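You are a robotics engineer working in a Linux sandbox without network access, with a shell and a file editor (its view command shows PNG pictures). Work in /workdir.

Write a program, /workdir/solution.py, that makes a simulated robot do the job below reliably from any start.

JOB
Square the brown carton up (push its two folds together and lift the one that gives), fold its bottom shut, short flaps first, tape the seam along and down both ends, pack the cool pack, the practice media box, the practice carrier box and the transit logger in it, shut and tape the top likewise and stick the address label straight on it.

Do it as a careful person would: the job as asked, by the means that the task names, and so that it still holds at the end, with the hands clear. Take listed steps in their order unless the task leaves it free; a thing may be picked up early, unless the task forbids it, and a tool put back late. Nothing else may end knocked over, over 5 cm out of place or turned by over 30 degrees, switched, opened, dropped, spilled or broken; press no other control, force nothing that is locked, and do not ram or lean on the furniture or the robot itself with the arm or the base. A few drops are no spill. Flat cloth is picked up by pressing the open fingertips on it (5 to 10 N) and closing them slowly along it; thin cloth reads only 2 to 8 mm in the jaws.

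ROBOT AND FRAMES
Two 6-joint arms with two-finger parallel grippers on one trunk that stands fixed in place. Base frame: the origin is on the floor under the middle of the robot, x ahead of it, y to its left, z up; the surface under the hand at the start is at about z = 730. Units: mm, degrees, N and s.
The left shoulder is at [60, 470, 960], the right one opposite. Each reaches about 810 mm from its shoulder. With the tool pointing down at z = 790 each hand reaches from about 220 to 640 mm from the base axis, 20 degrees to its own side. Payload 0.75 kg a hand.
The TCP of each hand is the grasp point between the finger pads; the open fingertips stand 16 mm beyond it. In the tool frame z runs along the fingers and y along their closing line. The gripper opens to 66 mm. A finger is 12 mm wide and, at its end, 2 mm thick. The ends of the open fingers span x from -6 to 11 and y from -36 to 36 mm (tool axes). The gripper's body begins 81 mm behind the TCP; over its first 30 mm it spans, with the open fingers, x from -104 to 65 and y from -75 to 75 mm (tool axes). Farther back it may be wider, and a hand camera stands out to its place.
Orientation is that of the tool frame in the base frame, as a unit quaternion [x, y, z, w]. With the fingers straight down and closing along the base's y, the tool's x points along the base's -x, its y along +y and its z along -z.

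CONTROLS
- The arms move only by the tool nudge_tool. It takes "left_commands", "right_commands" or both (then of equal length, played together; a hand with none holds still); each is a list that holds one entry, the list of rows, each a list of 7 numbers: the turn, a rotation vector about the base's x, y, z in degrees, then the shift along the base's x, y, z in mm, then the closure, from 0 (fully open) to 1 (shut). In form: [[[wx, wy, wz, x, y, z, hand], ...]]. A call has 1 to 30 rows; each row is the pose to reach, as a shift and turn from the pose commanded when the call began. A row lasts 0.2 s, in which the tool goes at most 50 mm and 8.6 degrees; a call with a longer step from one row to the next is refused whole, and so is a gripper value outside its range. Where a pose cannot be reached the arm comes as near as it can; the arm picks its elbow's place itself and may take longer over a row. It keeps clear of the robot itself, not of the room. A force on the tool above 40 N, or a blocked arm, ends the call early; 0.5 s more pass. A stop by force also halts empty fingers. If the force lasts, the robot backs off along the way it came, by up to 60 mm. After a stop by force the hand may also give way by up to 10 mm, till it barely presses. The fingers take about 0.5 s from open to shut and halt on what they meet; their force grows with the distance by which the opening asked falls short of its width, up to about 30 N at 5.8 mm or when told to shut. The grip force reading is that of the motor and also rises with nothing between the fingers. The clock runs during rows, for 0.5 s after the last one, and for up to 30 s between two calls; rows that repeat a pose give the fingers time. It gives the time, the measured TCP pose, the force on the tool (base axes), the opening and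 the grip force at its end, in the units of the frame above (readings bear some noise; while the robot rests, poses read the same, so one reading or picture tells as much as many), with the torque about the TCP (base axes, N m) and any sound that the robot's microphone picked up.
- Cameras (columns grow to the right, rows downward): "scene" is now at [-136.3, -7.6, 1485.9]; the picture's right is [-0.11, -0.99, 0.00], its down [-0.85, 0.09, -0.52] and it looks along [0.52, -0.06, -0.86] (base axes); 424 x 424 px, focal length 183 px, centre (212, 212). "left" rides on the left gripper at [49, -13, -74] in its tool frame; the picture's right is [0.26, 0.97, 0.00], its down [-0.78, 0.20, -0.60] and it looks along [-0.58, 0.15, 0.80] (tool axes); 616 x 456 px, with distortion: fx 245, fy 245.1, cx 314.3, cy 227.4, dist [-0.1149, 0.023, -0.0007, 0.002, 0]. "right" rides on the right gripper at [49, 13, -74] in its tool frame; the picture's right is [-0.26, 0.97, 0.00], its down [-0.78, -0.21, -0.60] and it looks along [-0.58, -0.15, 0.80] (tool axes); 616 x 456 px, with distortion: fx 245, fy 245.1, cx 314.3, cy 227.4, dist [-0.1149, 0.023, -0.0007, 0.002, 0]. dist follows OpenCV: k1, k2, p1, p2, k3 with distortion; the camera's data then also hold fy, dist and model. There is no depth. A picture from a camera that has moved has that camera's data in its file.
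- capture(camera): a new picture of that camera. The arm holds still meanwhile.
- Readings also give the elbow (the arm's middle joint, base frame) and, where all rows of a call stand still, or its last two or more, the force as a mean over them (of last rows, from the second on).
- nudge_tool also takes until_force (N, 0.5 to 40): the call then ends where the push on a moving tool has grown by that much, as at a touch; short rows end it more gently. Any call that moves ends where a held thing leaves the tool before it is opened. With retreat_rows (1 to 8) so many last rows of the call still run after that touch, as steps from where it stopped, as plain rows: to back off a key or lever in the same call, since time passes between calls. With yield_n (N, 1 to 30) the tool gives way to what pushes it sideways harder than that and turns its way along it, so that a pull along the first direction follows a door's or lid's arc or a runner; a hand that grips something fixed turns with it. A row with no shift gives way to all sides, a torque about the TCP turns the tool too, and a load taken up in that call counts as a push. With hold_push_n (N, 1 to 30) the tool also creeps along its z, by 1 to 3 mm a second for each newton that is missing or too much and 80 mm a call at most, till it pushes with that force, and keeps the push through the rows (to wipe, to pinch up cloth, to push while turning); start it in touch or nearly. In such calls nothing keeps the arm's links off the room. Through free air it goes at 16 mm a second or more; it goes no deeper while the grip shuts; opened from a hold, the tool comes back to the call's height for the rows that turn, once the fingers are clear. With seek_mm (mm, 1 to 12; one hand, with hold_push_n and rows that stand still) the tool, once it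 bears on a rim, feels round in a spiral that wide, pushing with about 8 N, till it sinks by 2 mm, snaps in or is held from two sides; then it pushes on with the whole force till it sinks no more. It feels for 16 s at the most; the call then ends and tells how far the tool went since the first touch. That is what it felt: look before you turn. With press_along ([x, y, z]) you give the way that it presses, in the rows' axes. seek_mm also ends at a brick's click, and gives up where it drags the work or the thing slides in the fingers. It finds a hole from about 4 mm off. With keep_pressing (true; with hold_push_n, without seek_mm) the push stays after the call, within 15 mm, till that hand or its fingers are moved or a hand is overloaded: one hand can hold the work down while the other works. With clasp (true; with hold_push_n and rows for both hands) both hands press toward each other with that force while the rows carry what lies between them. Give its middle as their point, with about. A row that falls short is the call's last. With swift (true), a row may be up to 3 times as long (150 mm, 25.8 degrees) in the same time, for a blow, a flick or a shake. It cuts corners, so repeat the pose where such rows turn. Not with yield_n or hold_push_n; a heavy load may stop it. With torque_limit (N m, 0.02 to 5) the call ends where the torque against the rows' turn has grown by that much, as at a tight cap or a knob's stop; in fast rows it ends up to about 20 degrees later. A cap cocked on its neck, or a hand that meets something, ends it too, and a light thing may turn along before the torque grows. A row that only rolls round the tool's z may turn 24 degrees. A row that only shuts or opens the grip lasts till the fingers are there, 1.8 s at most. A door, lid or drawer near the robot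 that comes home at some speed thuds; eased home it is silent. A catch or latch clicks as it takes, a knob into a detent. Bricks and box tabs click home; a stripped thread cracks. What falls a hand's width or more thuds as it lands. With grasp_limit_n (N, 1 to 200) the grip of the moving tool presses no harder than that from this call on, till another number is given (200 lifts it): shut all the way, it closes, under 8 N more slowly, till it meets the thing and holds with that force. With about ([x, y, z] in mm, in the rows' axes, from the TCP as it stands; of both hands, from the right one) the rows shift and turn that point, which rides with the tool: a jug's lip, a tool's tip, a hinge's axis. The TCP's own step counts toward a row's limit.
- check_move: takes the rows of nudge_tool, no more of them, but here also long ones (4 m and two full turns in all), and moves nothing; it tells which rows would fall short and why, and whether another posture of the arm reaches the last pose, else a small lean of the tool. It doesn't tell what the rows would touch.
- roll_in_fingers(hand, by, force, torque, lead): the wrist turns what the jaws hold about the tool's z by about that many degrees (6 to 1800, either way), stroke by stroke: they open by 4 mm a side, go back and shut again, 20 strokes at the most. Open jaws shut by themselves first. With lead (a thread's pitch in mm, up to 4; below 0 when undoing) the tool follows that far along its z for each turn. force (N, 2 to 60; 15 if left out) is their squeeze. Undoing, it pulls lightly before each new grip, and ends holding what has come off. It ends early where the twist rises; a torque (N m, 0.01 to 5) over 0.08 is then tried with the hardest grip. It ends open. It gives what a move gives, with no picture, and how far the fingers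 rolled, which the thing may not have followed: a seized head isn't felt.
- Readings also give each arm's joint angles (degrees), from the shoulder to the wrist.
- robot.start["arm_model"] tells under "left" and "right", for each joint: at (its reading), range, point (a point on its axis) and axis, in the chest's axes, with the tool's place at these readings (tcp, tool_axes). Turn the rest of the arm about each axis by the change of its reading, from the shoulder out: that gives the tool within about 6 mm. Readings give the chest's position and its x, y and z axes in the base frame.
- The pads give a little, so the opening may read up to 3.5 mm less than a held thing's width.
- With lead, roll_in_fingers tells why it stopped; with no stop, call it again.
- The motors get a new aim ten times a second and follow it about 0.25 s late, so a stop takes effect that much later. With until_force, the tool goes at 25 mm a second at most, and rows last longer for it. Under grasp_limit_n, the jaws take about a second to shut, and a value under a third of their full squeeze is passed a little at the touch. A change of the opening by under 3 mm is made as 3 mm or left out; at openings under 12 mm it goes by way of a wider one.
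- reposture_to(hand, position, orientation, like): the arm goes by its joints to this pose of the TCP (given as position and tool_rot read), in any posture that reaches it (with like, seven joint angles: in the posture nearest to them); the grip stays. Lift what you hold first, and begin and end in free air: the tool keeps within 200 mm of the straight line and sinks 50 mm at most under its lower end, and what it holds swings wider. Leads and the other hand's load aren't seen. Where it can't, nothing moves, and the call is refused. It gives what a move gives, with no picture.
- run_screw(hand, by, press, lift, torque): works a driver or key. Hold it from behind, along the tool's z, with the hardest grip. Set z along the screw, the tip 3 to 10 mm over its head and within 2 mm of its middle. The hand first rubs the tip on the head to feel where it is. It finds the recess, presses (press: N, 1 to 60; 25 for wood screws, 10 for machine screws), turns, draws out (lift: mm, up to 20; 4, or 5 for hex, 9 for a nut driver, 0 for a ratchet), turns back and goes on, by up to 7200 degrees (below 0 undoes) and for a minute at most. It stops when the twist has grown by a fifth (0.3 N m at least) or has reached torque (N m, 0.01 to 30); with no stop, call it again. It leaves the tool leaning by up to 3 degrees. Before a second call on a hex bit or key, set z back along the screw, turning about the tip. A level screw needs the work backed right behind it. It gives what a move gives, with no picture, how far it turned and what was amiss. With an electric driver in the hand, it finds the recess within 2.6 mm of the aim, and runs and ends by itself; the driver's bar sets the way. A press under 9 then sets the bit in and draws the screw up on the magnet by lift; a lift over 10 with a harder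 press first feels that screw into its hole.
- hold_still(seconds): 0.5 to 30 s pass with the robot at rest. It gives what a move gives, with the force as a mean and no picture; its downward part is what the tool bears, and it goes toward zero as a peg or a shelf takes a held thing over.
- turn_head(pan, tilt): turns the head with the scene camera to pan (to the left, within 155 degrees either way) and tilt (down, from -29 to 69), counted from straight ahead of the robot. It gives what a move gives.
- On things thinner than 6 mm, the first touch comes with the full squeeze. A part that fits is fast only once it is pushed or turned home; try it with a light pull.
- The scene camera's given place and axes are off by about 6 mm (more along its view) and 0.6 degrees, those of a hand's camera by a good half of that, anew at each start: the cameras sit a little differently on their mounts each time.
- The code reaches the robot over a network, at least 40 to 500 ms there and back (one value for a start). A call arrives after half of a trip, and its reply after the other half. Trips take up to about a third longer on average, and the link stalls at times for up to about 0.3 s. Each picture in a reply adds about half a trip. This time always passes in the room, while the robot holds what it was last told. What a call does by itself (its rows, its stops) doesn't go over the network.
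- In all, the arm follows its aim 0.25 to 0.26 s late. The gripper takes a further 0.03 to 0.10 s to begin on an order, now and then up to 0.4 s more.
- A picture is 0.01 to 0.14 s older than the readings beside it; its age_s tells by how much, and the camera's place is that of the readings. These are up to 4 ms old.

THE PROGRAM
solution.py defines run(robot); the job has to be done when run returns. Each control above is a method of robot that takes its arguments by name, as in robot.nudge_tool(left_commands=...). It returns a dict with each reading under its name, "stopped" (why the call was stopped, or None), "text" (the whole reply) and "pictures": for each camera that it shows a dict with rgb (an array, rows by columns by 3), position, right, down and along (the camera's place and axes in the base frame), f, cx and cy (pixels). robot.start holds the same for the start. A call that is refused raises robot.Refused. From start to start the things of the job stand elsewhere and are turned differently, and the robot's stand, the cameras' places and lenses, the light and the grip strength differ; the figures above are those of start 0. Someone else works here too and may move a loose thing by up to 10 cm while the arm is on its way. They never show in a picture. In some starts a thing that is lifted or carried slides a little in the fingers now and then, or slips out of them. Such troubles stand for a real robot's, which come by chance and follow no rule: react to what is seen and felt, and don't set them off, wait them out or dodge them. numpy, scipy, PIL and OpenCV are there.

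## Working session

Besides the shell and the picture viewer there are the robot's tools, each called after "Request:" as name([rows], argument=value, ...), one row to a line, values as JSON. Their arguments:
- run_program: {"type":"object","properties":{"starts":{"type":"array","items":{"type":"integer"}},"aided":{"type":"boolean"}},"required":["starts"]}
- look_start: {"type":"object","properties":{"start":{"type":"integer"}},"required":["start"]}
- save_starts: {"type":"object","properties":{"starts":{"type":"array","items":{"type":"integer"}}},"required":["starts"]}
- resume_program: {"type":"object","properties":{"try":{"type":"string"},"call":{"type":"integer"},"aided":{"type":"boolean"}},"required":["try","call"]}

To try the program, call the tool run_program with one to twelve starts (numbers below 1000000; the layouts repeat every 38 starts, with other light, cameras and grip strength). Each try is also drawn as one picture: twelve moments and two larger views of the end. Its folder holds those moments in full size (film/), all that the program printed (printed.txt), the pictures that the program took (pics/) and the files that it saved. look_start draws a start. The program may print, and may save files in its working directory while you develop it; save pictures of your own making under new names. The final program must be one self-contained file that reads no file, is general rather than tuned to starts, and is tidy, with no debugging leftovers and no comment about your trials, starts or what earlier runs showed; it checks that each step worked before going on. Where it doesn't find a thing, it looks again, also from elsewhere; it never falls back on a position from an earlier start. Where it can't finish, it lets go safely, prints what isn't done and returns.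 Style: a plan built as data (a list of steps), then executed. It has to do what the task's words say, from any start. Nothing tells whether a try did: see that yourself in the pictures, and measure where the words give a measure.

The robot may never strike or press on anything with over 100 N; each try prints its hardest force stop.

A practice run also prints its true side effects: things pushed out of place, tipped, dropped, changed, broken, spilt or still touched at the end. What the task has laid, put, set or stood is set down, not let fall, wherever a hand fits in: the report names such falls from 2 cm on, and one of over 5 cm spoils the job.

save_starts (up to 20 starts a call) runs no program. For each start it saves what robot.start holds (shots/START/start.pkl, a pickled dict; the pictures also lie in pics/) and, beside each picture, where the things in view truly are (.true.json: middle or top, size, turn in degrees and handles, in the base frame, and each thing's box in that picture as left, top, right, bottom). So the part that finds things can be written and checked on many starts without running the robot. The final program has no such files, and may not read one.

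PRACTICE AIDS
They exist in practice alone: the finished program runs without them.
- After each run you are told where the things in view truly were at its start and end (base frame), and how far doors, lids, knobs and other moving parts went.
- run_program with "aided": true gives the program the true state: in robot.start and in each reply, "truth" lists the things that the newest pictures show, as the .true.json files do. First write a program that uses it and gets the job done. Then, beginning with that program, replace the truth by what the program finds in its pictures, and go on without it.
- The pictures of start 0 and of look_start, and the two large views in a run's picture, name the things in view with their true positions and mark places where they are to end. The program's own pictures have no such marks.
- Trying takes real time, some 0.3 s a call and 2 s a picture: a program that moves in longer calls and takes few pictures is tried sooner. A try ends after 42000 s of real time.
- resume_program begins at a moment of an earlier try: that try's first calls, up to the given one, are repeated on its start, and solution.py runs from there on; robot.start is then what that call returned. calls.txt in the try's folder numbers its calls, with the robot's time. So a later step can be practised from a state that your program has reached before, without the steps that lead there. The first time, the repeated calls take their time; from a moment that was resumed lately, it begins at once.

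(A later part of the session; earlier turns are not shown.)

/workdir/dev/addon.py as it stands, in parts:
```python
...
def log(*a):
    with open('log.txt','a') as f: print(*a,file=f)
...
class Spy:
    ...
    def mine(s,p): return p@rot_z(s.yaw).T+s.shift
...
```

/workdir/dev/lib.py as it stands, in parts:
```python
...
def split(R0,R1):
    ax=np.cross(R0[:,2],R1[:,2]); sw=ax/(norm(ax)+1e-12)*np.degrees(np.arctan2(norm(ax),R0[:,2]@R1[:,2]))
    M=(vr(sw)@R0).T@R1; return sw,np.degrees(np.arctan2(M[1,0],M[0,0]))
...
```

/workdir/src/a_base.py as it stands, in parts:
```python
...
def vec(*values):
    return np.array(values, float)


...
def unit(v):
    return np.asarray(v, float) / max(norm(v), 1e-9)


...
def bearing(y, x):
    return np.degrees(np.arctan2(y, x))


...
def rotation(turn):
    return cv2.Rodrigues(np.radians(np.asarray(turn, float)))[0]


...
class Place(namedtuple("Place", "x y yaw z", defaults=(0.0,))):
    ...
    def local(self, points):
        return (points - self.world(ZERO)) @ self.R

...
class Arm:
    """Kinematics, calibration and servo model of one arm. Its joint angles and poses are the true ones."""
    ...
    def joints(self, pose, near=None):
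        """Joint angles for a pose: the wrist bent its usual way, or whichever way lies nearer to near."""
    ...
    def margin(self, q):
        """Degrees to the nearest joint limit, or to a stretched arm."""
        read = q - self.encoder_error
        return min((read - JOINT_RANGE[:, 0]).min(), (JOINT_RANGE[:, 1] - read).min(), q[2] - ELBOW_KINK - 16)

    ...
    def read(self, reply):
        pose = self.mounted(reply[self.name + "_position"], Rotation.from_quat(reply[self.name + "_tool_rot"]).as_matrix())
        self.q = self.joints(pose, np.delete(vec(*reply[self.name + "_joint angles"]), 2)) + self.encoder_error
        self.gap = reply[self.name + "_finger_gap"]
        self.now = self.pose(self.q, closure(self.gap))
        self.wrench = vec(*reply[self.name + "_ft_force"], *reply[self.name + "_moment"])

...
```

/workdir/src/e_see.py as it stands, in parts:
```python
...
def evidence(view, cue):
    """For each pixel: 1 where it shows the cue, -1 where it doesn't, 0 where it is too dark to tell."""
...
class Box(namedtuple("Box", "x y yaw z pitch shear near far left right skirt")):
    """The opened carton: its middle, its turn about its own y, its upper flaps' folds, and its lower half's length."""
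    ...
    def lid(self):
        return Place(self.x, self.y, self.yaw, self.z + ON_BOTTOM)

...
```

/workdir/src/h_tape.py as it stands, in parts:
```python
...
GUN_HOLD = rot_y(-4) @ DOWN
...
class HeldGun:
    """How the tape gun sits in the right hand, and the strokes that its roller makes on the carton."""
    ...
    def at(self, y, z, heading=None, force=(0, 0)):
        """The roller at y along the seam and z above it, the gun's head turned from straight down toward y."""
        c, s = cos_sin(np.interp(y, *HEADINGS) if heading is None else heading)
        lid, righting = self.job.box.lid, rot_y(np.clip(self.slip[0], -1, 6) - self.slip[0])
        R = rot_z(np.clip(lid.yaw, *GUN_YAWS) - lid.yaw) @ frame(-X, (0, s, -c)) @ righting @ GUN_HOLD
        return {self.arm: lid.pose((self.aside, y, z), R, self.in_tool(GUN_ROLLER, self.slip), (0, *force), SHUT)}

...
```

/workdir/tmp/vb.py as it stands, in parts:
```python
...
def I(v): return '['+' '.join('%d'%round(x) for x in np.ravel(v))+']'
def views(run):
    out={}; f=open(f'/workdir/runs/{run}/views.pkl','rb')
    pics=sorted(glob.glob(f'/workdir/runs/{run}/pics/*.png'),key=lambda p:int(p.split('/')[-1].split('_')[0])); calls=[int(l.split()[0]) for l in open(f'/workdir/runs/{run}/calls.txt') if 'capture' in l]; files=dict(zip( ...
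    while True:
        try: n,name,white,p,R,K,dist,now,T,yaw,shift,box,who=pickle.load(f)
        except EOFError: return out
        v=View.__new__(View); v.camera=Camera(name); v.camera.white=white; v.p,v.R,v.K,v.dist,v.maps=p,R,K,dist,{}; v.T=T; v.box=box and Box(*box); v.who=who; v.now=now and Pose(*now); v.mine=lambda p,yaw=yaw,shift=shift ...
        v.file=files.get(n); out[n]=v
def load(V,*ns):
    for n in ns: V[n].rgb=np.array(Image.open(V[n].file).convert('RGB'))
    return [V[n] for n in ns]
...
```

```bash
cd /workdir && sed -n '/== 7 /,/== 8/p' runs/102_start1/log.txt | grep -B14 -m1 '!!' | cut -c1-170; echo ....; sed -n '/== 17 /,$p' runs/102_start1/log.txt | grep -B7 '!!' | cut -c1-200
```

```text
269 406 s take_gun:1690 l[388 -55 180]e[1 0 1]b[0 3 -10 -2 9 2] r[382 -364 46]e[0 0 0]g38  
270 408 m take_gun:1690 l[388 -55 180]e[1 0 1]b[0 3 -10 -2 9 2] r[381 -365 6]e[0 -1 0]g38  
273 411 m take_gun:1690 l[388 -56 180]e[1 0 1]b[0 3 -10 -2 9 2] r[382 -363 99]e[-1 1 0]g38  
274 414 t take_gun:1690 l[388 -56 180]e[1 0 1]b[0 3 -10 -2 9 2] r[409 -361 270]e[-2 -1 0]  
  find tape gun [339 -380 19] T[336 -380 19 29 0]
277 418 t take_gun:1690 l[388 -56 180]e[1 0 1]b[0 3 -10 -2 9 2] r[384 -363 100]e[1 2 1]g38  
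  find tape gun [337 -380 19] T[336 -380 19 29 0]
280 420 m take_gun:1690 l[388 -56 180]e[1 0 1]b[0 3 -10 -2 9 2] r[380 -365 45]e[-1 0 -1]g38  
  find tape gun [337 -380 19] T[336 -380 19 29 0]
282 420 s take_gun:1690 l[388 -56 180]e[1 0 1]b[0 3 -10 -2 9 2] r[380 -365 45]e[-1 0 -1]g38  
283 423 m take_gun:1690 l[388 -56 180]e[1 0 1]b[0 3 -10 -2 9 2] r[380 -365 5]e[0 -1 -1]g38  
286 426 m take_gun:1690 l[388 -56 180]e[1 0 1]b[0 3 -10 -2 9 2] r[382 -363 97]e[-1 1 -2]g38  
287 429 t take_gun:1690 l[388 -56 180]e[1 0 1]b[0 3 -10 -2 9 2] r[409 -361 269]e[-1 -1 0]  
  find tape gun [339 -380 19] T[336 -380 19 29 0]
!! things keep moving
....
857 1266 m slide_box:1349 l[-8 113 -19]e[2 -1 5] r[-13 -115 -22]e[-1 2 0]  
858 1268 m slide_box:1350 l[-10 170 46]e[-1 1 0] r[-15 -171 46]e[-2 0 -2]  
  box [409 -120 19 52] s2 [48 53 90 87] 0.98 T[410 -116 19 52] p-90 r0 s-0 bb90 fb90 lb89 bt46 ft50 lt87 rt86
862 1271 t slide_box:1345 l[-7 170 46]e[0 0 0] r[6 -169 48]e[-1 2 0]  
  box [409 -121 19 52] s2 [48 53 90 87] 0.98 T[410 -117 19 52] p-90 r-0 s-0 bt46 ft50 lt87 rt86
866 1274 m slide_box:1345 l[-5 136 -22]e[1 -1 2] r[6 -136 -21]e[0 1 1]  
  box [411 -116 20 52] s2 [48 53 90 87] 0.85 T[410 -116 19 52] p-90 r0 s-0 bb90 fb90 lb89 bt46 ft50 lt87 rt86
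!! the carton does not stand as it should
--
877 1293 t inspect:1387 l[0 185 54]e[0 0 -2] r[1 -185 56]e[1 0 0]  
  box [409 -116 19 52] s2 [48 53 93 90] 0.99 T[409 -116 19 52] p-90 r0 s-0 lb89 bt46 ft50 lt87 rt86
  box [409 -116 19 52] s2 [48 54 93 90] 0.99 T[409 -116 19 52] p-90 r0 s-0 lb89 bt46 ft50 lt87 rt86
881 1301 t slide_box:1345 l[-5 169 47]e[1 -1 1] r[6 -170 46]e[0 0 -1]  
  box [409 -119 19 52] s2 [48 53 90 90] 0.98 T[409 -116 19 52] p-90 r0 s-0 lb89 bt46 ft50 lt87 rt86
885 1304 m slide_box:1345 l[-5 137 -23]e[0 0 0] r[6 -137 -21]e[1 1 1]  
  box [410 -114 19 52] s2 [48 53 90 90] 0.84 T[410 -116 19 52] p-90 r0 s-0 bb90 fb90 lb89 bt46 ft50 lt87 rt86
!! the carton does not stand as it should
--
991 1455 m up_the_end:1601 l[-2 70 2]e[-2 0 0] r[1 -162 132]e[0 13 -2]g19  roller[-6 -110 -53] R[-59 -126 -85]w[-4 1] T[414 -116 20 52] p-90 r0 s-0 bt90 ft90 lt90 rt90 held[447 -278 -168 252 81]
993 1458 m up_the_end:1602 l[-2 70 2]e[-2 0 0]F[-4 5 21] r[0 -160 171]e[-1 15 -4]g19  roller[-9 -109 -13] R[-61 -124 -45]w[-3 1] T[415 -116 20 52] p-90 r0 s-0 bt90 ft90 lt90 rt90 held[444 -277 -165 29
995 1460 m up_the_end:1599 l[-2 70 2]e[-2 0 0] r[11 -196 132]e[1 1 -1]g19  roller[6 -140 -51] R[-45 -153 -84]w[-3 1] T[415 -116 20 52] p-90 r0 s-0 bt90 ft90 lt90 rt90 held[467 -307 -178 252 82]
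996 1460 s up_the_end:1600 l[-2 70 2]e[-2 0 0] r[11 -196 132]e[1 1 -1]g19  roller[6 -140 -51] 
997 1464 m up_the_end:1601 l[-2 70 2]e[-2 0 0]F[-5 7 22] r[9 -158 132]e[0 13 -1]g19  roller[3 -108 -53] R[-48 -125 -85]w[-3 1] T[415 -116 20 52] p-90 r0 s-0 bt90 ft90 lt90 rt90 held[452 -271 -162 253 
999 1467 m up_the_end:1602 l[-2 70 2]e[-2 0 0]F[-4 6 22] r[8 -156 170]e[-1 15 -5]g19  roller[0 -107 -15] R[-47 -125 -47]w[-2 2] T[415 -116 20 52] p-90 r0 s-0 bt90 ft90 lt90 rt90 held[450 -270 -158 290
1001 1471 m withdraw:1659 l[-2 70 2]e[-2 0 0] r[10 -192 211]e[1 -1 -5]g19  roller[4 -135 28] R[-40 -145 -5]w[-1 1] T[415 -116 20 52] p-90 r0 s-0 bt90 ft90 lt90 rt90 held[464 -303 175 330 83]
!! no tape comes off the gun
```

```bash
cd /workdir && sed -n '/^885 /,$p' runs/102_start1/log.txt | sed -n '/take_gun/,$p' | grep -v "^  box" | sed -E 's/ l\[[^r]*r\[/ r[/; s/T\[[0-9 -]*\] p-90.*held/held/' | cut -c1-150 | awk '{printf "%s%s", (/^  /?" ":"\n"), $0}' | tail -42 | cut -c1-210; cat > tmp/v1.py <<'EOF'
exec(open('/workdir/tmp/vb.py').read())
V=views(sys.argv[1]); cue=sys.argv[2]; ims=[]
for n in map(int,sys.argv[3:]):
    v,=load(V,n); im=v.rgb; e=np.uint8(np.dstack([evidence(v,cue)*127+128]*3))
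    if v.camera.name!='scene': im,e=im[::-1,::-1],e[::-1,::-1]
    ims.append(np.vstack([np.pad(i,((0,456-len(i)),(0,0),(0,0))) for i in (im,e)])); print(n,v.camera.name,v.camera.white)
im=np.hstack(ims); f=min(1,1300/im.shape[1])
Image.fromarray(cv2.resize(im,None,fx=f,fy=f,interpolation=cv2.INTER_AREA)).save('/workdir/tmp/m.png')
EOF
python3 tmp/v1.py 102_start1 blue 271 272 282 2>&1 | tail -3
```

```text
961 1400 t take_gun:1690 r[381 -362 97]e[0 2 -2]g38     find tape gun [344 -378 19] T[343 -377 18 29 0]
964 1402 m take_gun:1690 r[388 -363 46]e[0 0 0]g38     find tape gun [344 -377 18] T[343 -377 18 29 0]
966 1402 s take_gun:1690 r[388 -363 46]e[0 0 0]g38  
967 1405 m take_gun:1690 r[387 -362 5]e[-2 0 -1]g38     find tape gun [346 -377 19] T[343 -377 18 29 0]
971 1408 s take_gun:1690 r[388 -363 6]e[0 0 0]g38  
972 1410 m take_gun:1694 r[390 -362 0]e[1 1 -1]g38  
973 1411 m take_gun:1695 r[389 -359 0]e[0 3 -1]g20     gun [ 0.5 -1. ] [-1 -3 -2] T[-1 0 13 0 0]
976 1422 m take_gun:1703 r[180 -380 282]e[0 -3 2]g20  roller[-245 -234 8] 
978 1430 t take_gun:1704 r[317 -491 533]e[-1 -1 4]g20  roller[-29 -314 404] 
980 1438 t tape_seam:1769 r[25 -192 246]e[1 0 4]g19  roller[3 -144 59]    gun [10.8 -3.8] [-4 -12 -36] T[32 1 16 -5 0]
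982 1442 m up_the_end:1599 r[6 -196 140]e[1 1 6]g19  roller[3 -139 -43] R[-55 -151 -75]w[-5 1] held[463 -309 -179 260 80]
984 1443 s up_the_end:1600 r[6 -198 132]e[0 -2 -1]g19  roller[1 -143 -51] 
985 1446 m up_the_end:1601 r[5 -163 132]e[0 15 -2]g19  roller[-1 -111 -52] R[-58 -123 -83]w[-5 0] held[451 -278 -168 253 80]
987 1449 m up_the_end:1602 r[5 -162 171]e[0 17 -5]g19  roller[-4 -109 -13] R[-58 -125 -44]w[-4 1] held[450 -277 -167 291 80]
989 1452 m up_the_end:1599 r[1 -196 131]e[0 0 -2]g19  roller[-3 -140 -52] R[-57 -152 -83]w[-4 1] held[458 -311 -178 252 81]
990 1452 s up_the_end:1600 r[1 -196 131]e[0 0 -2]g19  roller[-3 -140 -52] 
991 1455 m up_the_end:1601 r[1 -162 132]e[0 13 -2]g19  roller[-6 -110 -53] R[-59 -126 -85]w[-4 1] held[447 -278 -168 252 81]
993 1458 m up_the_end:1602 r[0 -160 171]e[-1 15 -4]g19  roller[-9 -109 -13] R[-61 -124 -45]w[-3 1] held[444 -277 -165 292 81]
995 1460 m up_the_end:1599 r[11 -196 132]e[1 1 -1]g19  roller[6 -140 -51] R[-45 -153 -84]w[-3 1] held[467 -307 -178 252 82]
996 1460 s up_the_end:1600 r[11 -196 132]e[1 1 -1]g19  roller[6 -140 -51] 
997 1464 m up_the_end:1601 r[9 -158 132]e[0 13 -1]g19  roller[3 -108 -53] R[-48 -125 -85]w[-3 1] held[452 -271 -162 253 82]
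999 1467 m up_the_end:1602 r[8 -156 170]e[-1 15 -5]g19  roller[0 -107 -15] R[-47 -125 -47]w[-2 2] held[450 -270 -158 290 82]
1001 1471 m withdraw:1659 r[10 -192 211]e[1 -1 -5]g19  roller[4 -135 28] R[-40 -145 -5]w[-1 1] held[464 -303 175 330 83]
!! no tape comes off the gun
1003 1473 m let_go:1945 r[10 -191 208]e[1 0 -3]g19  roller[5 -134 25] 
1004 1475 m let_go:1946 r[-12 -190 221]e[3 0 -1]g19  roller[-18 -132 39] 
1005 1477 m let_go:1947 r[-21 -213 221]e[2 1 -1]g19  roller[-27 -154 39] 
1006 1484 t put_back:1711 r[-220 -318 425]e[-1 0 -1]g19  roller[-32 -344 413] 
1008 1492 t put_back:1713 r[-310 -163 177]e[0 2 1]g19  roller[-281 -222 -3] 
1010 1501 m put_back:1714 r[-116 -219 -72]e[4 1 2]g19  roller[63 -273 -105] 
1011 1502 m set_down:1069 r[-106 -221 -87]e[3 1 1]g19  roller[77 -269 -95] 
1013 1504 s set_down:1070 r[-108 -220 -88]e[1 2 0]g19  roller[75 -270 -97] 
1014 1506 m set_down:1071 r[-108 -221 -100]e[1 1 2]g19  roller[74 -273 -109] 
1015 1507 m set_down:1074 r[-110 -221 -103]e[-1 0 -1]g38  
1016 1509 m set_down:1075 r[-114 -220 -31]e[-5 1 -4]g38  
1017 1516 t let_go:1951 r[-181 -315 145]e[-2 0 -1]  
1021 1524 t inspect:1387 r[-1 -185 58]e[-1 0 1]  
271 scene [178. 177. 166.]
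272 right [199. 204. 195.]
282 right [199. 204. 195.]
```

View /workdir/tmp/m.png

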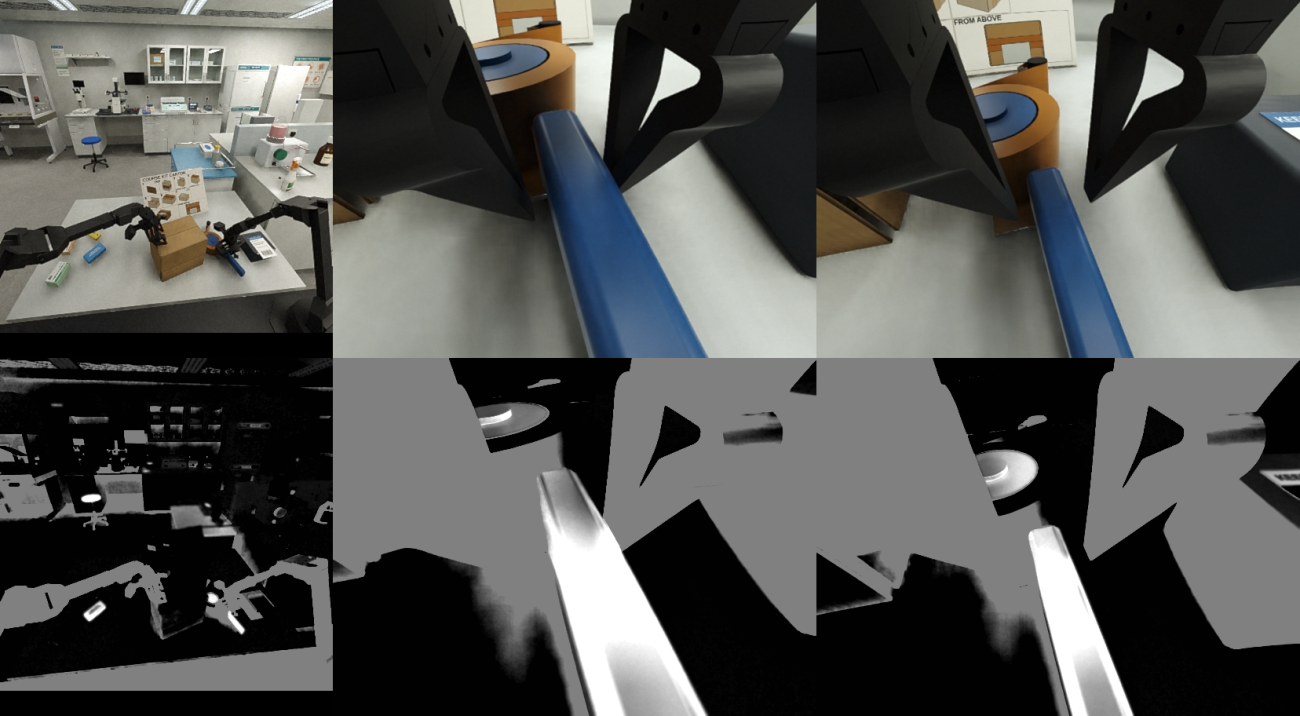

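```bash
cd /workdir && cat > dev/gs.py <<'EOF'
import sys,glob,re
for r in sys.argv[1:]:
  for d in sorted(glob.glob(f'/workdir/runs/{r}*'),key=lambda d:int(d.split('start')[1])):
    L=open(d+'/log.txt').read().splitlines(); P=[]
    for i,l in enumerate(L):
        if l.startswith('  gun'):
            if 'take_gun' in L[i-1]: P.append([L[i-1].split()[0],re.findall(r'g(\d+)',L[i-1])[-1],[],''])
            P[-1][2].append(l)
        if P and not P[-1][3] and (l.startswith('!!') or l.startswith('  bare')): P[-1][3]=l.strip()[:60]
    for n,g,G,res in P:
        f=lambda l:(re.findall(r'T(\[.*\])',l) or ['?'])[0]
        e=lambda l:'(%d %d)'%tuple(round(float(x)) for x in re.findall(r'\[(.*?)\]',l)[0].split())
        print(d.split('/')[-1],n,'g'+g,len(G),f(G[0]),*[f(G[k])+e(G[k]) for k in (1,2,len(G)//2,-1) if k<len(G)],res)
EOF
python3 dev/gs.py 102; python3 tmp/v1.py 102_start1 blue 974 981
```

```text
102_start0 206 g20 30 [1 0 11 0 0] [2 1 10 6 0](4 1) [3 1 11 7 2](5 3) [1 1 11 0 0](-2 1) [1 0 14 -1 -4](-3 -3) bare []
102_start0 598 g20 26 [-2 1 11 0 -2] [1 1 11 7 -1](5 1) [1 1 11 8 1](6 2) [-1 1 11 2 0](0 1) [-1 0 14 -1 -5](-2 -2) bare []
102_start1 526 g20 26 [3 -1 13 0 1] [4 0 12 8 0](6 2) [5 1 12 9 2](6 2) [5 2 13 7 0](5 0) [3 -1 13 0 -5](-1 -4) bare []
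102_start1 973 g20 2 [-1 0 13 0 0] [32 1 16 -5 0](11 -4) [32 1 16 -5 0](11 -4) [32 1 16 -5 0](11 -4) !! no tape comes off the gun
102_start2 336 g22 25 [-3 0 8 1 0] [-3 2 8 1 0](2 0) [-3 2 8 1 1](2 1) [-3 1 8 0 0](0 0) [-3 0 8 -2 -5](-1 -4) bare []
102_start2 674 g20 26 [-2 -1 11 1 -1] [1 3 11 7 -1](5 1) [2 3 11 7 1](5 2) [-1 3 11 1 -1](-1 1) [-1 1 10 -2 -4](-3 -2) bare []
102_start4 247 g20 26 [-2 0 11 0 1] [2 2 10 8 1](6 2) [3 3 9 8 2](7 2) [0 2 9 1 0](0 1) [1 -1 10 -1 -6](-1 -4) bare []
102_start4 608 g20 26 [2 1 11 0 -2] [5 2 9 6 0](4 1) [4 3 10 6 1](5 2) [2 2 10 0 0](-1 0) [1 -1 10 -2 -5](-3 -2) bare []
102_start5 234 g20 25 [3 1 14 0 -1] [5 -2 13 6 0](4 1) [5 -1 13 6 1](4 2) [4 -1 13 2 0](0 1) [3 0 15 -1 -5](-2 -3) bare []
102_start5 567 g20 26 [4 1 14 0 -1] [6 -2 13 5 0](4 1) [5 -1 13 6 1](4 2) [3 0 14 1 0](-1 1) [3 -1 14 -2 -5](-3 -5) bare []
102_start6 270 g20 26 [2 1 13 0 -2] [2 0 12 3 0](2 1) [1 0 12 4 1](3 2) [1 0 12 0 0](-1 0) [1 0 12 0 -5](-1 -4) bare []
102_start6 606 g20 26 [3 1 13 0 -1] [2 0 11 3 0](2 1) [2 0 12 3 1](2 2) [2 1 12 0 0](-1 0) [2 0 12 0 -6](-1 -5) bare []
102_start9 245 g20 42 [0 2 13 0 0] [3 0 9 2 0](0 2) [5 0 10 3 1](2 2) [-2 0 11 -10 4](-11 6) [4 -2 14 -6 -12](-6 -7) bare [(113.5, -40)]
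102_start9 433 g20 43 [0 2 13 0 0] [6 0 18 8 -1](3 0) [7 -1 18 9 0](5 1) [3 -1 20 -1 -2](-3 -3) [6 -3 21 -2 -9](-4 -8) !! no tape comes off the gun
102_start9 629 g20 37 [3 2 13 0 0] [4 0 14 0 -1](-3 1) [7 0 14 2 0](0 1) [2 -1 16 -8 -1](-9 -2) [3 0 16 -4 -2](-4 8) !! no tape comes off the gun
102_start10 225 g22 25 [-4 1 9 1 -2] [-5 0 6 2 0](3 0) [-3 0 6 3 0](4 0) [-5 0 7 0 -1](0 -1) [-5 0 7 -1 -5](0 -4) bare []
102_start10 569 g20 26 [4 1 12 0 -1] [5 1 10 5 0](5 1) [5 1 10 5 1](5 2) [2 0 11 1 0](-1 0) [3 0 11 0 -5](-1 -1) bare []
102_start12 232 g20 25 [4 0 13 0 1] [7 1 16 6 0](2 1) [9 1 17 7 0](4 4) [6 0 17 0 0](-2 1) [6 -2 19 -5 -7](-6 -10) bare []
102_start12 583 g20 25 [1 0 12 0 0] [2 1 11 6 0](5 1) [2 1 11 7 1](5 2) [0 1 11 -1 0](-2 1) [1 1 12 -2 -5](-4 -4) bare []
974 right [199. 204. 195.]
981 right [199. 204. 195.]
```

View /workdir/tmp/m.png

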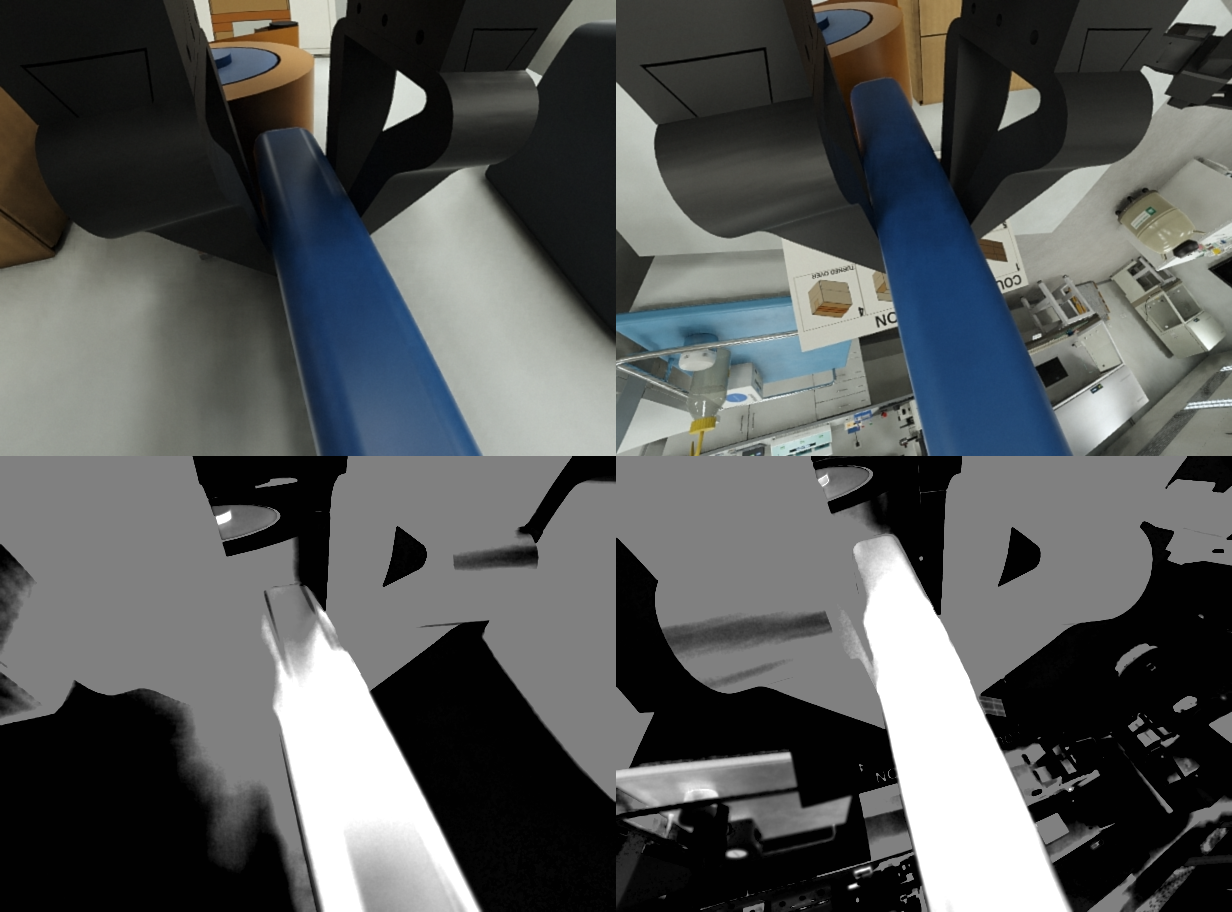

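```bash
cd /workdir && cat > dev/tq.sh <<'EOF'
#!/bin/bash
# usage: tq.sh RUN fromcall tocall
awk -v a=$2 -v b=$3 '/^[0-9]/{on=($1>=a&&$1<=b)} on' /workdir/runs/$1/log.txt | grep -v "^  box" | sed -E 's/^([0-9]+) [0-9]+ [mst] ([a-z_]+):[0-9]*([0-9]{2}) l\[[^r]*r\[[^]]*\]/\1 \2:\3 /; s/T\[([0-9 -]*)\] p.*/B[\1]/; s/b\[[^]]*\]//; s/  +/ /g' | awk '{printf "%s%s", (/^ /?"":"\n"), $0}' | sed -E 's/gun \[([^]]*)\] \[[^]]*\]/gun(\1)/' | cut -c1-${4:-170}; echo
EOF
chmod +x dev/tq.sh; dev/tq.sh 102_start9 250 400
```

```text
250 take_gun:04 e[1 2 2]g21 roller[12 -313 319] 
252 tape_seam:69 e[1 1 5]g21 roller[2 -144 60]  gun(-0.5 1.6) T[3 0 9 2 0]
254 up_the_end:99 e[1 0 4]g21 roller[2 -140 -46] R[11 -135 -47]w[2 0] B[406 -118 15 126]
256 up_the_end:00 e[0 2 0]g21 roller[1 -140 -51] 
257 up_the_end:01 e[-1 9 0]g22 roller[-1 -120 -50] R[9 -129 -55]w[2 4] B[406 -118 15 126]
259 up_the_end:02 e[-1 10 -2]g22 rip, rip roller[-3 -117 -11] R[10 -126 -15]w[2 4] B[406 -118 15 126]
261 run_the_gun:46 e[1 0 -2]g21 roller[0 -126 24] 
262 land:05 e[1 0 -2]g21 roller[0 -127 25] 
263 land:06 e[1 -1 -2]g21 roller[1 -103 22]  gun(1.9 1.6) T[5 0 10 3 1]
265 land:08 e[1 -1 -1]g21 roller[2 -103 21] 
266 land:09 e[0 1 0]g21 roller[-1 -100 22] 
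267 land:10 e[2 0 2]g21 rip roller[3 -98 15]  gun(-0.5 0.5) T[5 -1 9 1 -1]
269 roll:18 e[1 3 -3]g21 roller[-1 -90 14]  gun(-2.2 -1. ) T[4 -1 10 -1 -2]
271 roll:18 e[2 0 -2]g21 rip roller[1 -75 15]  gun(-3. -1.) T[3 -1 10 -2 -1]
273 roll:18 e[2 0 0]g21 roller[2 -59 15]  gun(-3.3 -1.1) T[3 -1 10 -3 -2]
275 roll:18 e[2 0 -1]g21 rip roller[2 -56 12]  gun(-3.4 -0.8) T[3 -1 10 -2 -2]
277 roll:18 e[2 0 0]g21 roller[3 -41 12]  gun(-4.2 -1.1) T[3 -1 11 -4 -1]
279 roll:18 e[2 0 0]g21 rip roller[3 -27 12] 
280 run_the_gun:52 e[3 0 0]g21 roller[3 -26 12] 
281 run_the_gun:53 e[3 0 0]g21 roller[3 -26 12] 
282 run_the_gun:54 e[3 0 0]g21 roller[3 -26 12] 
283 run_the_gun:55 e[3 1 0]g21 roller[3 -26 11]  gun(-5.4 -0.4) T[3 -1 11 -5 -1]
285 roll:18 e[3 -1 0]g21 roller[4 -28 11]  gun(-5.5 -0.3) T[1 -2 11 -5 -1]
287 roll:18 e[4 0 0]g21 rip roller[5 -8 11]  gun(-5.8 0.2) T[1 -1 11 -6 -1]
289 roll:18 e[4 0 0]g21 rip roller[6 9 11]  gun(-7. 0.) T[2 -1 11 -6 -1]
291 roll:18 e[2 2 -1]g21 rip roller[4 31 10]  gun(-8. 0.) T[1 -1 10 -7 0]
293 roll:18 e[1 2 -10]g21 roller[-2 52 1]  gun(-15. 3.5) T[-2 0 11 -16 0]
295 roll:18 e[2 3 -2]g21 roller[3 69 5] 
296 land:05 e[2 0 0]g21 roller[0 70 27] 
297 land:06 e[2 2 0]g21 roller[-1 -7 25]  gun(-10. 2.) T[1 0 11 -8 -1]
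299 land:08 e[1 0 2]g21 roller[-2 -8 24] 
301 land:09 e[0 1 -2]g21 roller[-6 -7 20] 
302 land:10 e[0 4 -1]g21 rip roller[-3 -5 11]  gun(-10. 1.) T[1 0 11 -8 -1]
304 roll:18 e[0 3 0]g21 roller[-3 -2 11]  gun(-10. 0.5) T[0 0 11 -9 -1]
306 roll:18 e[1 2 0]g21 roller[-2 10 11]  gun(-11. 1.5) T[0 0 11 -9 -1]
308 roll:18 e[1 2 -1]g21 rip roller[-3 28 11]  gun(-11. 0.5) T[-1 1 11 -10 1]
310 roll:18 e[0 3 -1]g21 rip roller[-4 45 10]  gun(-12. 4.5) T[0 0 11 -10 1]
312 roll:18 e[-1 3 -5]g21 rip roller[-6 67 10]  gun(-11. 5.5) T[-2 0 11 -10 4]
314 roll:18 e[-1 4 -6]g21 rip roller[-6 85 10]  gun(-11. 6.) T[-1 0 12 -9 5]
316 roll:18 e[-5 8 -3]g21 roller[-7 83 11]  gun(-11. 6.) T[-1 0 12 -9 5]
318 roll:18 e[-2 4 -6]g22 rip roller[-6 90 10]  gun(-11. 6.5) T[-1 0 12 -9 6]
320 roll:18 e[-3 4 -8]g22 roller[-7 102 9] 
321 down_the_end:37 e[-4 4 1]g20 roller[-9 135 7] R[0 168 -11]w[-7 -4] B[403 -118 15 126] gun(-8. -6.) T[1 0 12 -7 -4]
324 down_the_end:40 e[-1 3 -6]g20 roller[-6 135 -20] R[-1 130 -15]w[-7 -4] B[403 -118 15 126]
326 down_the_end:44 e[1 -2 0]g20 roller[-4 129 -15] R[-1 126 -10]w[-7 -4] B[403 -118 15 126] gun(-9. -3.5) T[0 0 12 -7 -4]
329 down_the_end:44 e[1 -2 -1]g21 roller[-4 128 -14] R[-2 124 -10]w[-8 -4] B[403 -118 15 126] gun(-9. -4.5) T[1 0 12 -8 -4]
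332 down_the_end:44 e[4 -5 -2]g21 roller[-2 125 -12] R[-1 125 -11]w[-8 -5] B[403 -118 15 126] gun(-10. -4.5) T[1 -1 13 -8 -5]
335 down_the_end:44 e[8 -9 -3]g22 roller[1 119 -11] R[2 125 -14]w[-8 -7] B[403 -118 15 126] gun(-9. -9.5) T[1 -1 13 -8 -7]
338 down_the_end:52 e[12 -14 -1]g22 roller[4 112 -47] R[5 126 -56]w[-8 -10] B[403 -118 15 126]
340 withdraw:59 e[0 4 -6]g22 roller[-6 140 26] R[4 153 21]w[-5 -10] B[403 -118 15 126]
342 land:05 e[-1 2 3]g22 roller[-5 144 29] 
343 land:06 e[-1 4 -3]g21 roller[-7 73 23]  gun(-5.7 -3.5) T[4 -1 12 -4 -5]
345 land:08 e[-1 3 0]g21 roller[-6 74 22] 
346 land:09 e[0 1 1]g21 roller[-3 70 23] 
347 land:10 e[-2 4 2]g20 rip roller[-3 75 13]  gun(-5.6 -1.8) T[4 -1 13 -4 -4]
349 roll:18 e[-2 7 -2]g20 roller[-5 78 12]  gun(-5.8 0.1) T[3 0 13 -3 -1]
351 roll:18 e[2 1 -7]g20 roller[-4 81 11]  gun(-5.8 2.2) T[3 0 13 -4 1]
353 roll:18 e[1 0 -9]g20 rip roller[-4 97 10] 
354 down_the_end:37 e[-2 0 -2]g20 roller[-7 132 5] R[1 143 -2]w[-3 -2] B[403 -119 15 126] gun(-5.3 -1.4) T[2 0 13 -3 -2]
357 down_the_end:40 e[0 0 3]g20 roller[-3 133 -12] R[4 136 -14]w[-3 -2] B[403 -119 15 126]
359 down_the_end:44 e[5 -5 4]g20 roller[1 123 -10] R[5 126 -12]w[-4 -2] B[403 -119 15 126] gun(-5.5 -1.9) T[3 0 13 -4 -2]
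362 down_the_end:44 e[5 -5 2]g20 roller[1 123 -10] R[5 126 -12]w[-4 -2] B[403 -119 15 126] gun(-5.6 -1.6) T[2 0 13 -4 -2]
365 down_the_end:44 e[9 -10 1]g20 roller[3 118 -9] R[6 124 -13]w[-4 -3] B[403 -119 15 126] gun(-5.7 -1.9) T[2 0 13 -4 -3]
368 down_the_end:44 e[12 -13 0]g21 roller[5 115 -8] R[7 124 -15]w[-5 -5] B[403 -119 15 126] gun(-5.6 -2.4) T[3 0 13 -5 -5]
371 down_the_end:44 e[16 -17 -2]g21 roller[7 110 -8] R[8 124 -18]w[-5 -6] B[403 -119 15 126] gun(-5.5 -4.6) T[3 -1 14 -5 -6]
374 down_the_end:44 e[19 -21 -4]g22 roller[9 105 -4] R[10 126 -20]w[-5 -9] B[403 -119 15 126] gun(-6.4 -9.6) T[4 -2 14 -5 -9]
377 down_the_end:52 e[22 -25 -2]g23 snap, rip, snap roller[11 99 -38] R[10 126 -60]w[-6 -11] B[403 -119 15 126] gun(-5.6 -6.6) T[4 -2 14 -6 -12]
380 cut:64 e[11 -11 -4]g23 roller[7 103 -38] R[9 137 -53]w[-4 -12] B[403 -119 15 126]
383 cut:65 e[1 1 0]g20 roller[-3 -146 59] R[13 -145 54]w[0 -2] B[403 -119 15 126]
385 tape_seam:75 e[1 1 0]g19 roller[-3 -146 59] 
386 put_back:11 e[3 2 0]g19 roller[15 -293 316] 
388 put_back:13 e[1 1 1]g19 roller[-200 -285 -63] 
390 put_back:14 e[2 0 3]g19 roller[149 -299 -126] 
391 set_down:69 e[2 -1 3]g19 roller[161 -295 -113] 
393 set_down:70 e[0 -1 0]g19 roller[160 -294 -118] 
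394 set_down:71 e[2 0 2]g19 roller[162 -294 -129] 
395 set_down:74 e[1 -1 0]g38 
396 set_down:75 e[-3 -1 -4]g38 
397 inspect:87 e[0 0 1]  bare [(113.5, -40)]
!! the tape has gaps
```

```bash
cd /workdir && cat > dev/dr.py <<'EOF'
exec(open('/workdir/tmp/vb.py').read())
first=True
for r in sys.argv[1:]:
  for d in sorted(glob.glob(f'/workdir/runs/{r}*'),key=lambda d:int(d.split('start')[1])):
    run=d.split('/')[-1]; V=views(run); out=[]
    for n in sorted(V):
        v=V[n]
        if v.who[0]!='seen_slip' or 'blue tape gun' not in v.T: continue
        if v.now.p[2]<770: out.append([]); continue
        t=v.T['blue tape gun']
        if first: print(t); first=False
        o,c=(v.mine(vec(*p)) for p in (t['handles'][0],t['centre'])); G=v.now.R@GUN_HOLD.T; w=np.degrees(np.cross(unit((93,17.5,0)),unit((c-o)@G)))
        R=v.box.lid.local(c+G@rotation(w)@vec(141,-50.5,0)); h=v.box.lid.local(v.now.p); z=G[:,2]@v.box.lid.R
        out[-1].append((*R,h[0],bearing(-z[1],-z[0]),t['tilt'],w[1],v.box.yaw))
    for o in out:
        o=np.array(o[2:])
        if len(o)<10: continue
        k=np.argmax(np.append(np.diff(o[:,1])<-15,True)|(o[:,1]>100))+1; o=o[:k]; ys=(-100,-60,-25,10,50,90); f=lambda j:I([np.interp(y,o[:,1],o[:,j]) for y in ys])
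        print(run,'x',f(0),'hand',f(3),'steer',f(4),'tilt',f(5),'yaw %.0f'%o[0,7])
EOF
python3 dev/dr.py 102
```

```text
{'name': 'blue tape gun', 'centre': [455.0, -314.0, 1108.0], 'size': [307.0, 125.0, 58.0], 'yaw': 42.0, 'tilt': 97, 'foot_top_z': [950.0, 1267.0], 'handles': [[440.0, -305.0, 1202.0]]}
102_start0 x [8 7 7 7 7 7] hand [-4 -2 -2 -2 -2 -2] steer [0 0 0 0 0 0] tilt [97 96 96 96 96 96] yaw 15
102_start0 x [3 7 6 -2 7 5] hand [-8 -2 -1 4 14 13] steer [-1 -1 -1 -1 -1 0] tilt [97 96 95 91 89 88] yaw 18
102_start1 x [9 8 6 4 4 4] hand [-8 -6 -7 -6 -1 4] steer [-2 -2 -2 -1 -1 -1] tilt [99 98 97 96 93 90] yaw 19
102_start2 x [-3 4 1 4 1 1] hand [4 11 10 12 12 14] steer [-1 -2 -1 -1 -1 -1] tilt [90 90 89 90 89 88] yaw 18
102_start2 x [6 5 9 12 9 6] hand [-4 2 15 18 17 16] steer [-1 -1 -1 -1 0 0] tilt [96 94 90 89 89 87] yaw 18
102_start4 x [6 8 5 1 6 4] hand [-10 -5 -8 1 12 12] steer [-2 -2 -1 -1 -1 -1] tilt [97 96 96 91 89 87] yaw 19
102_start4 x [7 8 7 10 9 7] hand [-3 5 12 17 17 15] steer [0 0 0 0 0 0] tilt [96 93 90 89 89 87] yaw 16
102_start5 x [9 6 5 3 5 6] hand [-1 1 3 8 13 15] steer [-1 -1 -1 -1 -1 -1] tilt [96 95 93 91 90 89] yaw 18
102_start5 x [5 5 5 3 6 7] hand [-1 2 4 9 16 16] steer [0 0 0 0 0 1] tilt [96 95 94 91 89 88] yaw 15
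102_start6 x [1 1 5 3 3 0] hand [3 12 15 16 17 15] steer [0 0 0 0 0 0] tilt [93 90 90 90 89 88] yaw 17
102_start6 x [0 4 5 3 0 0] hand [5 14 15 15 14 13] steer [0 0 0 0 0 0] tilt [92 90 90 90 89 88] yaw 16
102_start9 x [1 -2 -9 -9 -39 -48] hand [7 17 18 19 17 16] steer [0 0 0 0 1 1] tilt [91 87 85 84 74 71] yaw 15
102_start9 x [5 -2 -5 -6 -5 -8] hand [-3 2 17 16 16 14] steer [0 0 1 1 1 2] tilt [98 95 90 90 90 90] yaw 14
102_start9 x [0 -2 -11 -15 -16 -16] hand [15 18 18 17 17 17] steer [0 0 0 0 0 0] tilt [90 87 85 85 84 84] yaw 15
102_start10 x [-2 0 2 4 3 1] hand [0 9 10 11 11 10] steer [0 0 1 0 0 0] tilt [91 90 90 90 89 89] yaw 17
102_start10 x [4 5 2 9 8 3] hand [-3 3 10 15 15 14] steer [0 0 0 0 0 0] tilt [95 93 90 90 89 88] yaw 17
102_start12 x [5 4 -7 -3 -3 -4] hand [-2 4 7 15 15 13] steer [0 0 1 0 0 1] tilt [97 94 91 90 89 89] yaw 16
102_start12 x [6 7 3 5 6 1] hand [-5 2 11 16 16 14] steer [0 0 0 0 0 0] tilt [96 94 90 88 88 86] yaw 16
```

```bash
cd /workdir && cat > tmp/y1.py <<'EOF'
exec(open('/workdir/tmp/vb.py').read())
import types; N=types.SimpleNamespace
arm=Arm('right'); job=N(rig=N(right=arm),box=Box(408,-118,17,0,0,0,90,90,90,90,52))
g=HeldGun(job)
for zb in (126,52.5):
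  job.box=job.box._replace(z=zb)
  for slip in (6,-1,-6):
    g.slip=(slip,0); print('z',zb,'slip',slip)
    for y,z,h in ((-140,-50,None),(-100,12,None),(-25,12,None),(60,12,None),(108,12,None),(123,-14,-49),(123,-56,-54)):
        out=[]
        for yaw in (2,6,10,14,18,22):
            GUN_YAWS=(yaw,yaw); q=arm.joints(g.at(y,z,h)[arm]); out.append(arm.margin(q))
        if slip==-1 or min(out)<4: print('  ',y,z,I(out),I(q))
EOF
python3 tmp/y1.py; grep -n "def margin" -A5 src/a_base.py
```

```text
z 126 slip 6
   -140 -50 [39 38 32 22 11 0] [25 -8 141 -175 39 0]
   123 -14 [-6 7 18 23 27 31] [82 39 70 -97 64 -118]
   123 -56 [-6 0 10 16 20 24] [83 46 68 -99 66 -118]
z 126 slip -1
   -140 -50 [43 38 30 20 10 -1] [25 -4 137 -176 39 0]
   -100 12 [52 51 50 43 33 20] [33 -10 129 -155 27 -19]
   -25 12 [66 64 62 60 58 52] [52 -3 120 -123 37 -53]
   60 12 [49 51 53 55 57 59] [67 11 102 -106 49 -77]
   108 12 [27 31 35 38 41 43] [76 27 81 -98 57 -103]
   123 -14 [-6 1 14 20 24 28] [80 42 66 -97 62 -120]
   123 -56 [-6 -6 8 13 18 21] [81 49 64 -99 63 -120]
z 126 slip -6
   -140 -50 [41 34 26 17 8 -1] [25 -1 138 -176 48 0]
   123 -14 [0 14 19 23 26 30] [79 40 71 -104 59 -114]
   123 -56 [-6 6 12 16 20 23] [80 47 69 -106 61 -113]
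z 52.5 slip 6
   -140 -50 [35 33 25 16 7 -2] [25 7 145 -177 58 1]
   123 -14 [-4 7 13 17 21 24] [82 46 73 -101 65 -108]
   123 -56 [-7 -4 3 8 12 16] [83 54 69 -103 67 -109]
z 52.5 slip -1
   -140 -50 [38 30 23 15 6 -2] [25 10 140 -177 56 1]
   -100 12 [45 44 38 30 21 12] [33 -1 136 -163 42 -9]
   -25 12 [58 58 56 52 46 39] [52 5 127 -136 47 -36]
   60 12 [43 45 47 49 51 52] [67 18 108 -116 53 -62]
   108 12 [24 27 30 33 35 37] [76 33 86 -105 59 -90]
   123 -14 [-6 5 11 15 19 22] [80 48 69 -102 63 -110]
   123 -56 [-7 -7 1 6 10 14] [81 56 64 -103 65 -111]
z 52.5 slip -6
   -140 -50 [35 28 21 14 6 -2] [25 13 141 -177 65 1]
   123 -14 [3 9 13 17 20 23] [79 47 73 -109 62 -103]
   123 -56 [-8 -1 4 8 12 15] [80 55 69 -110 64 -105]
221:    def margin(self, q):
222-        """Degrees to the nearest joint limit, or to a stretched arm."""
223-        read = q - self.encoder_error
224-        return min((read - JOINT_RANGE[:, 0]).min(), (JOINT_RANGE[:, 1] - read).min(), q[2] - ELBOW_KINK - 16)
225-
226-    def give(self, q, force=ZERO, lever=ZERO):
```

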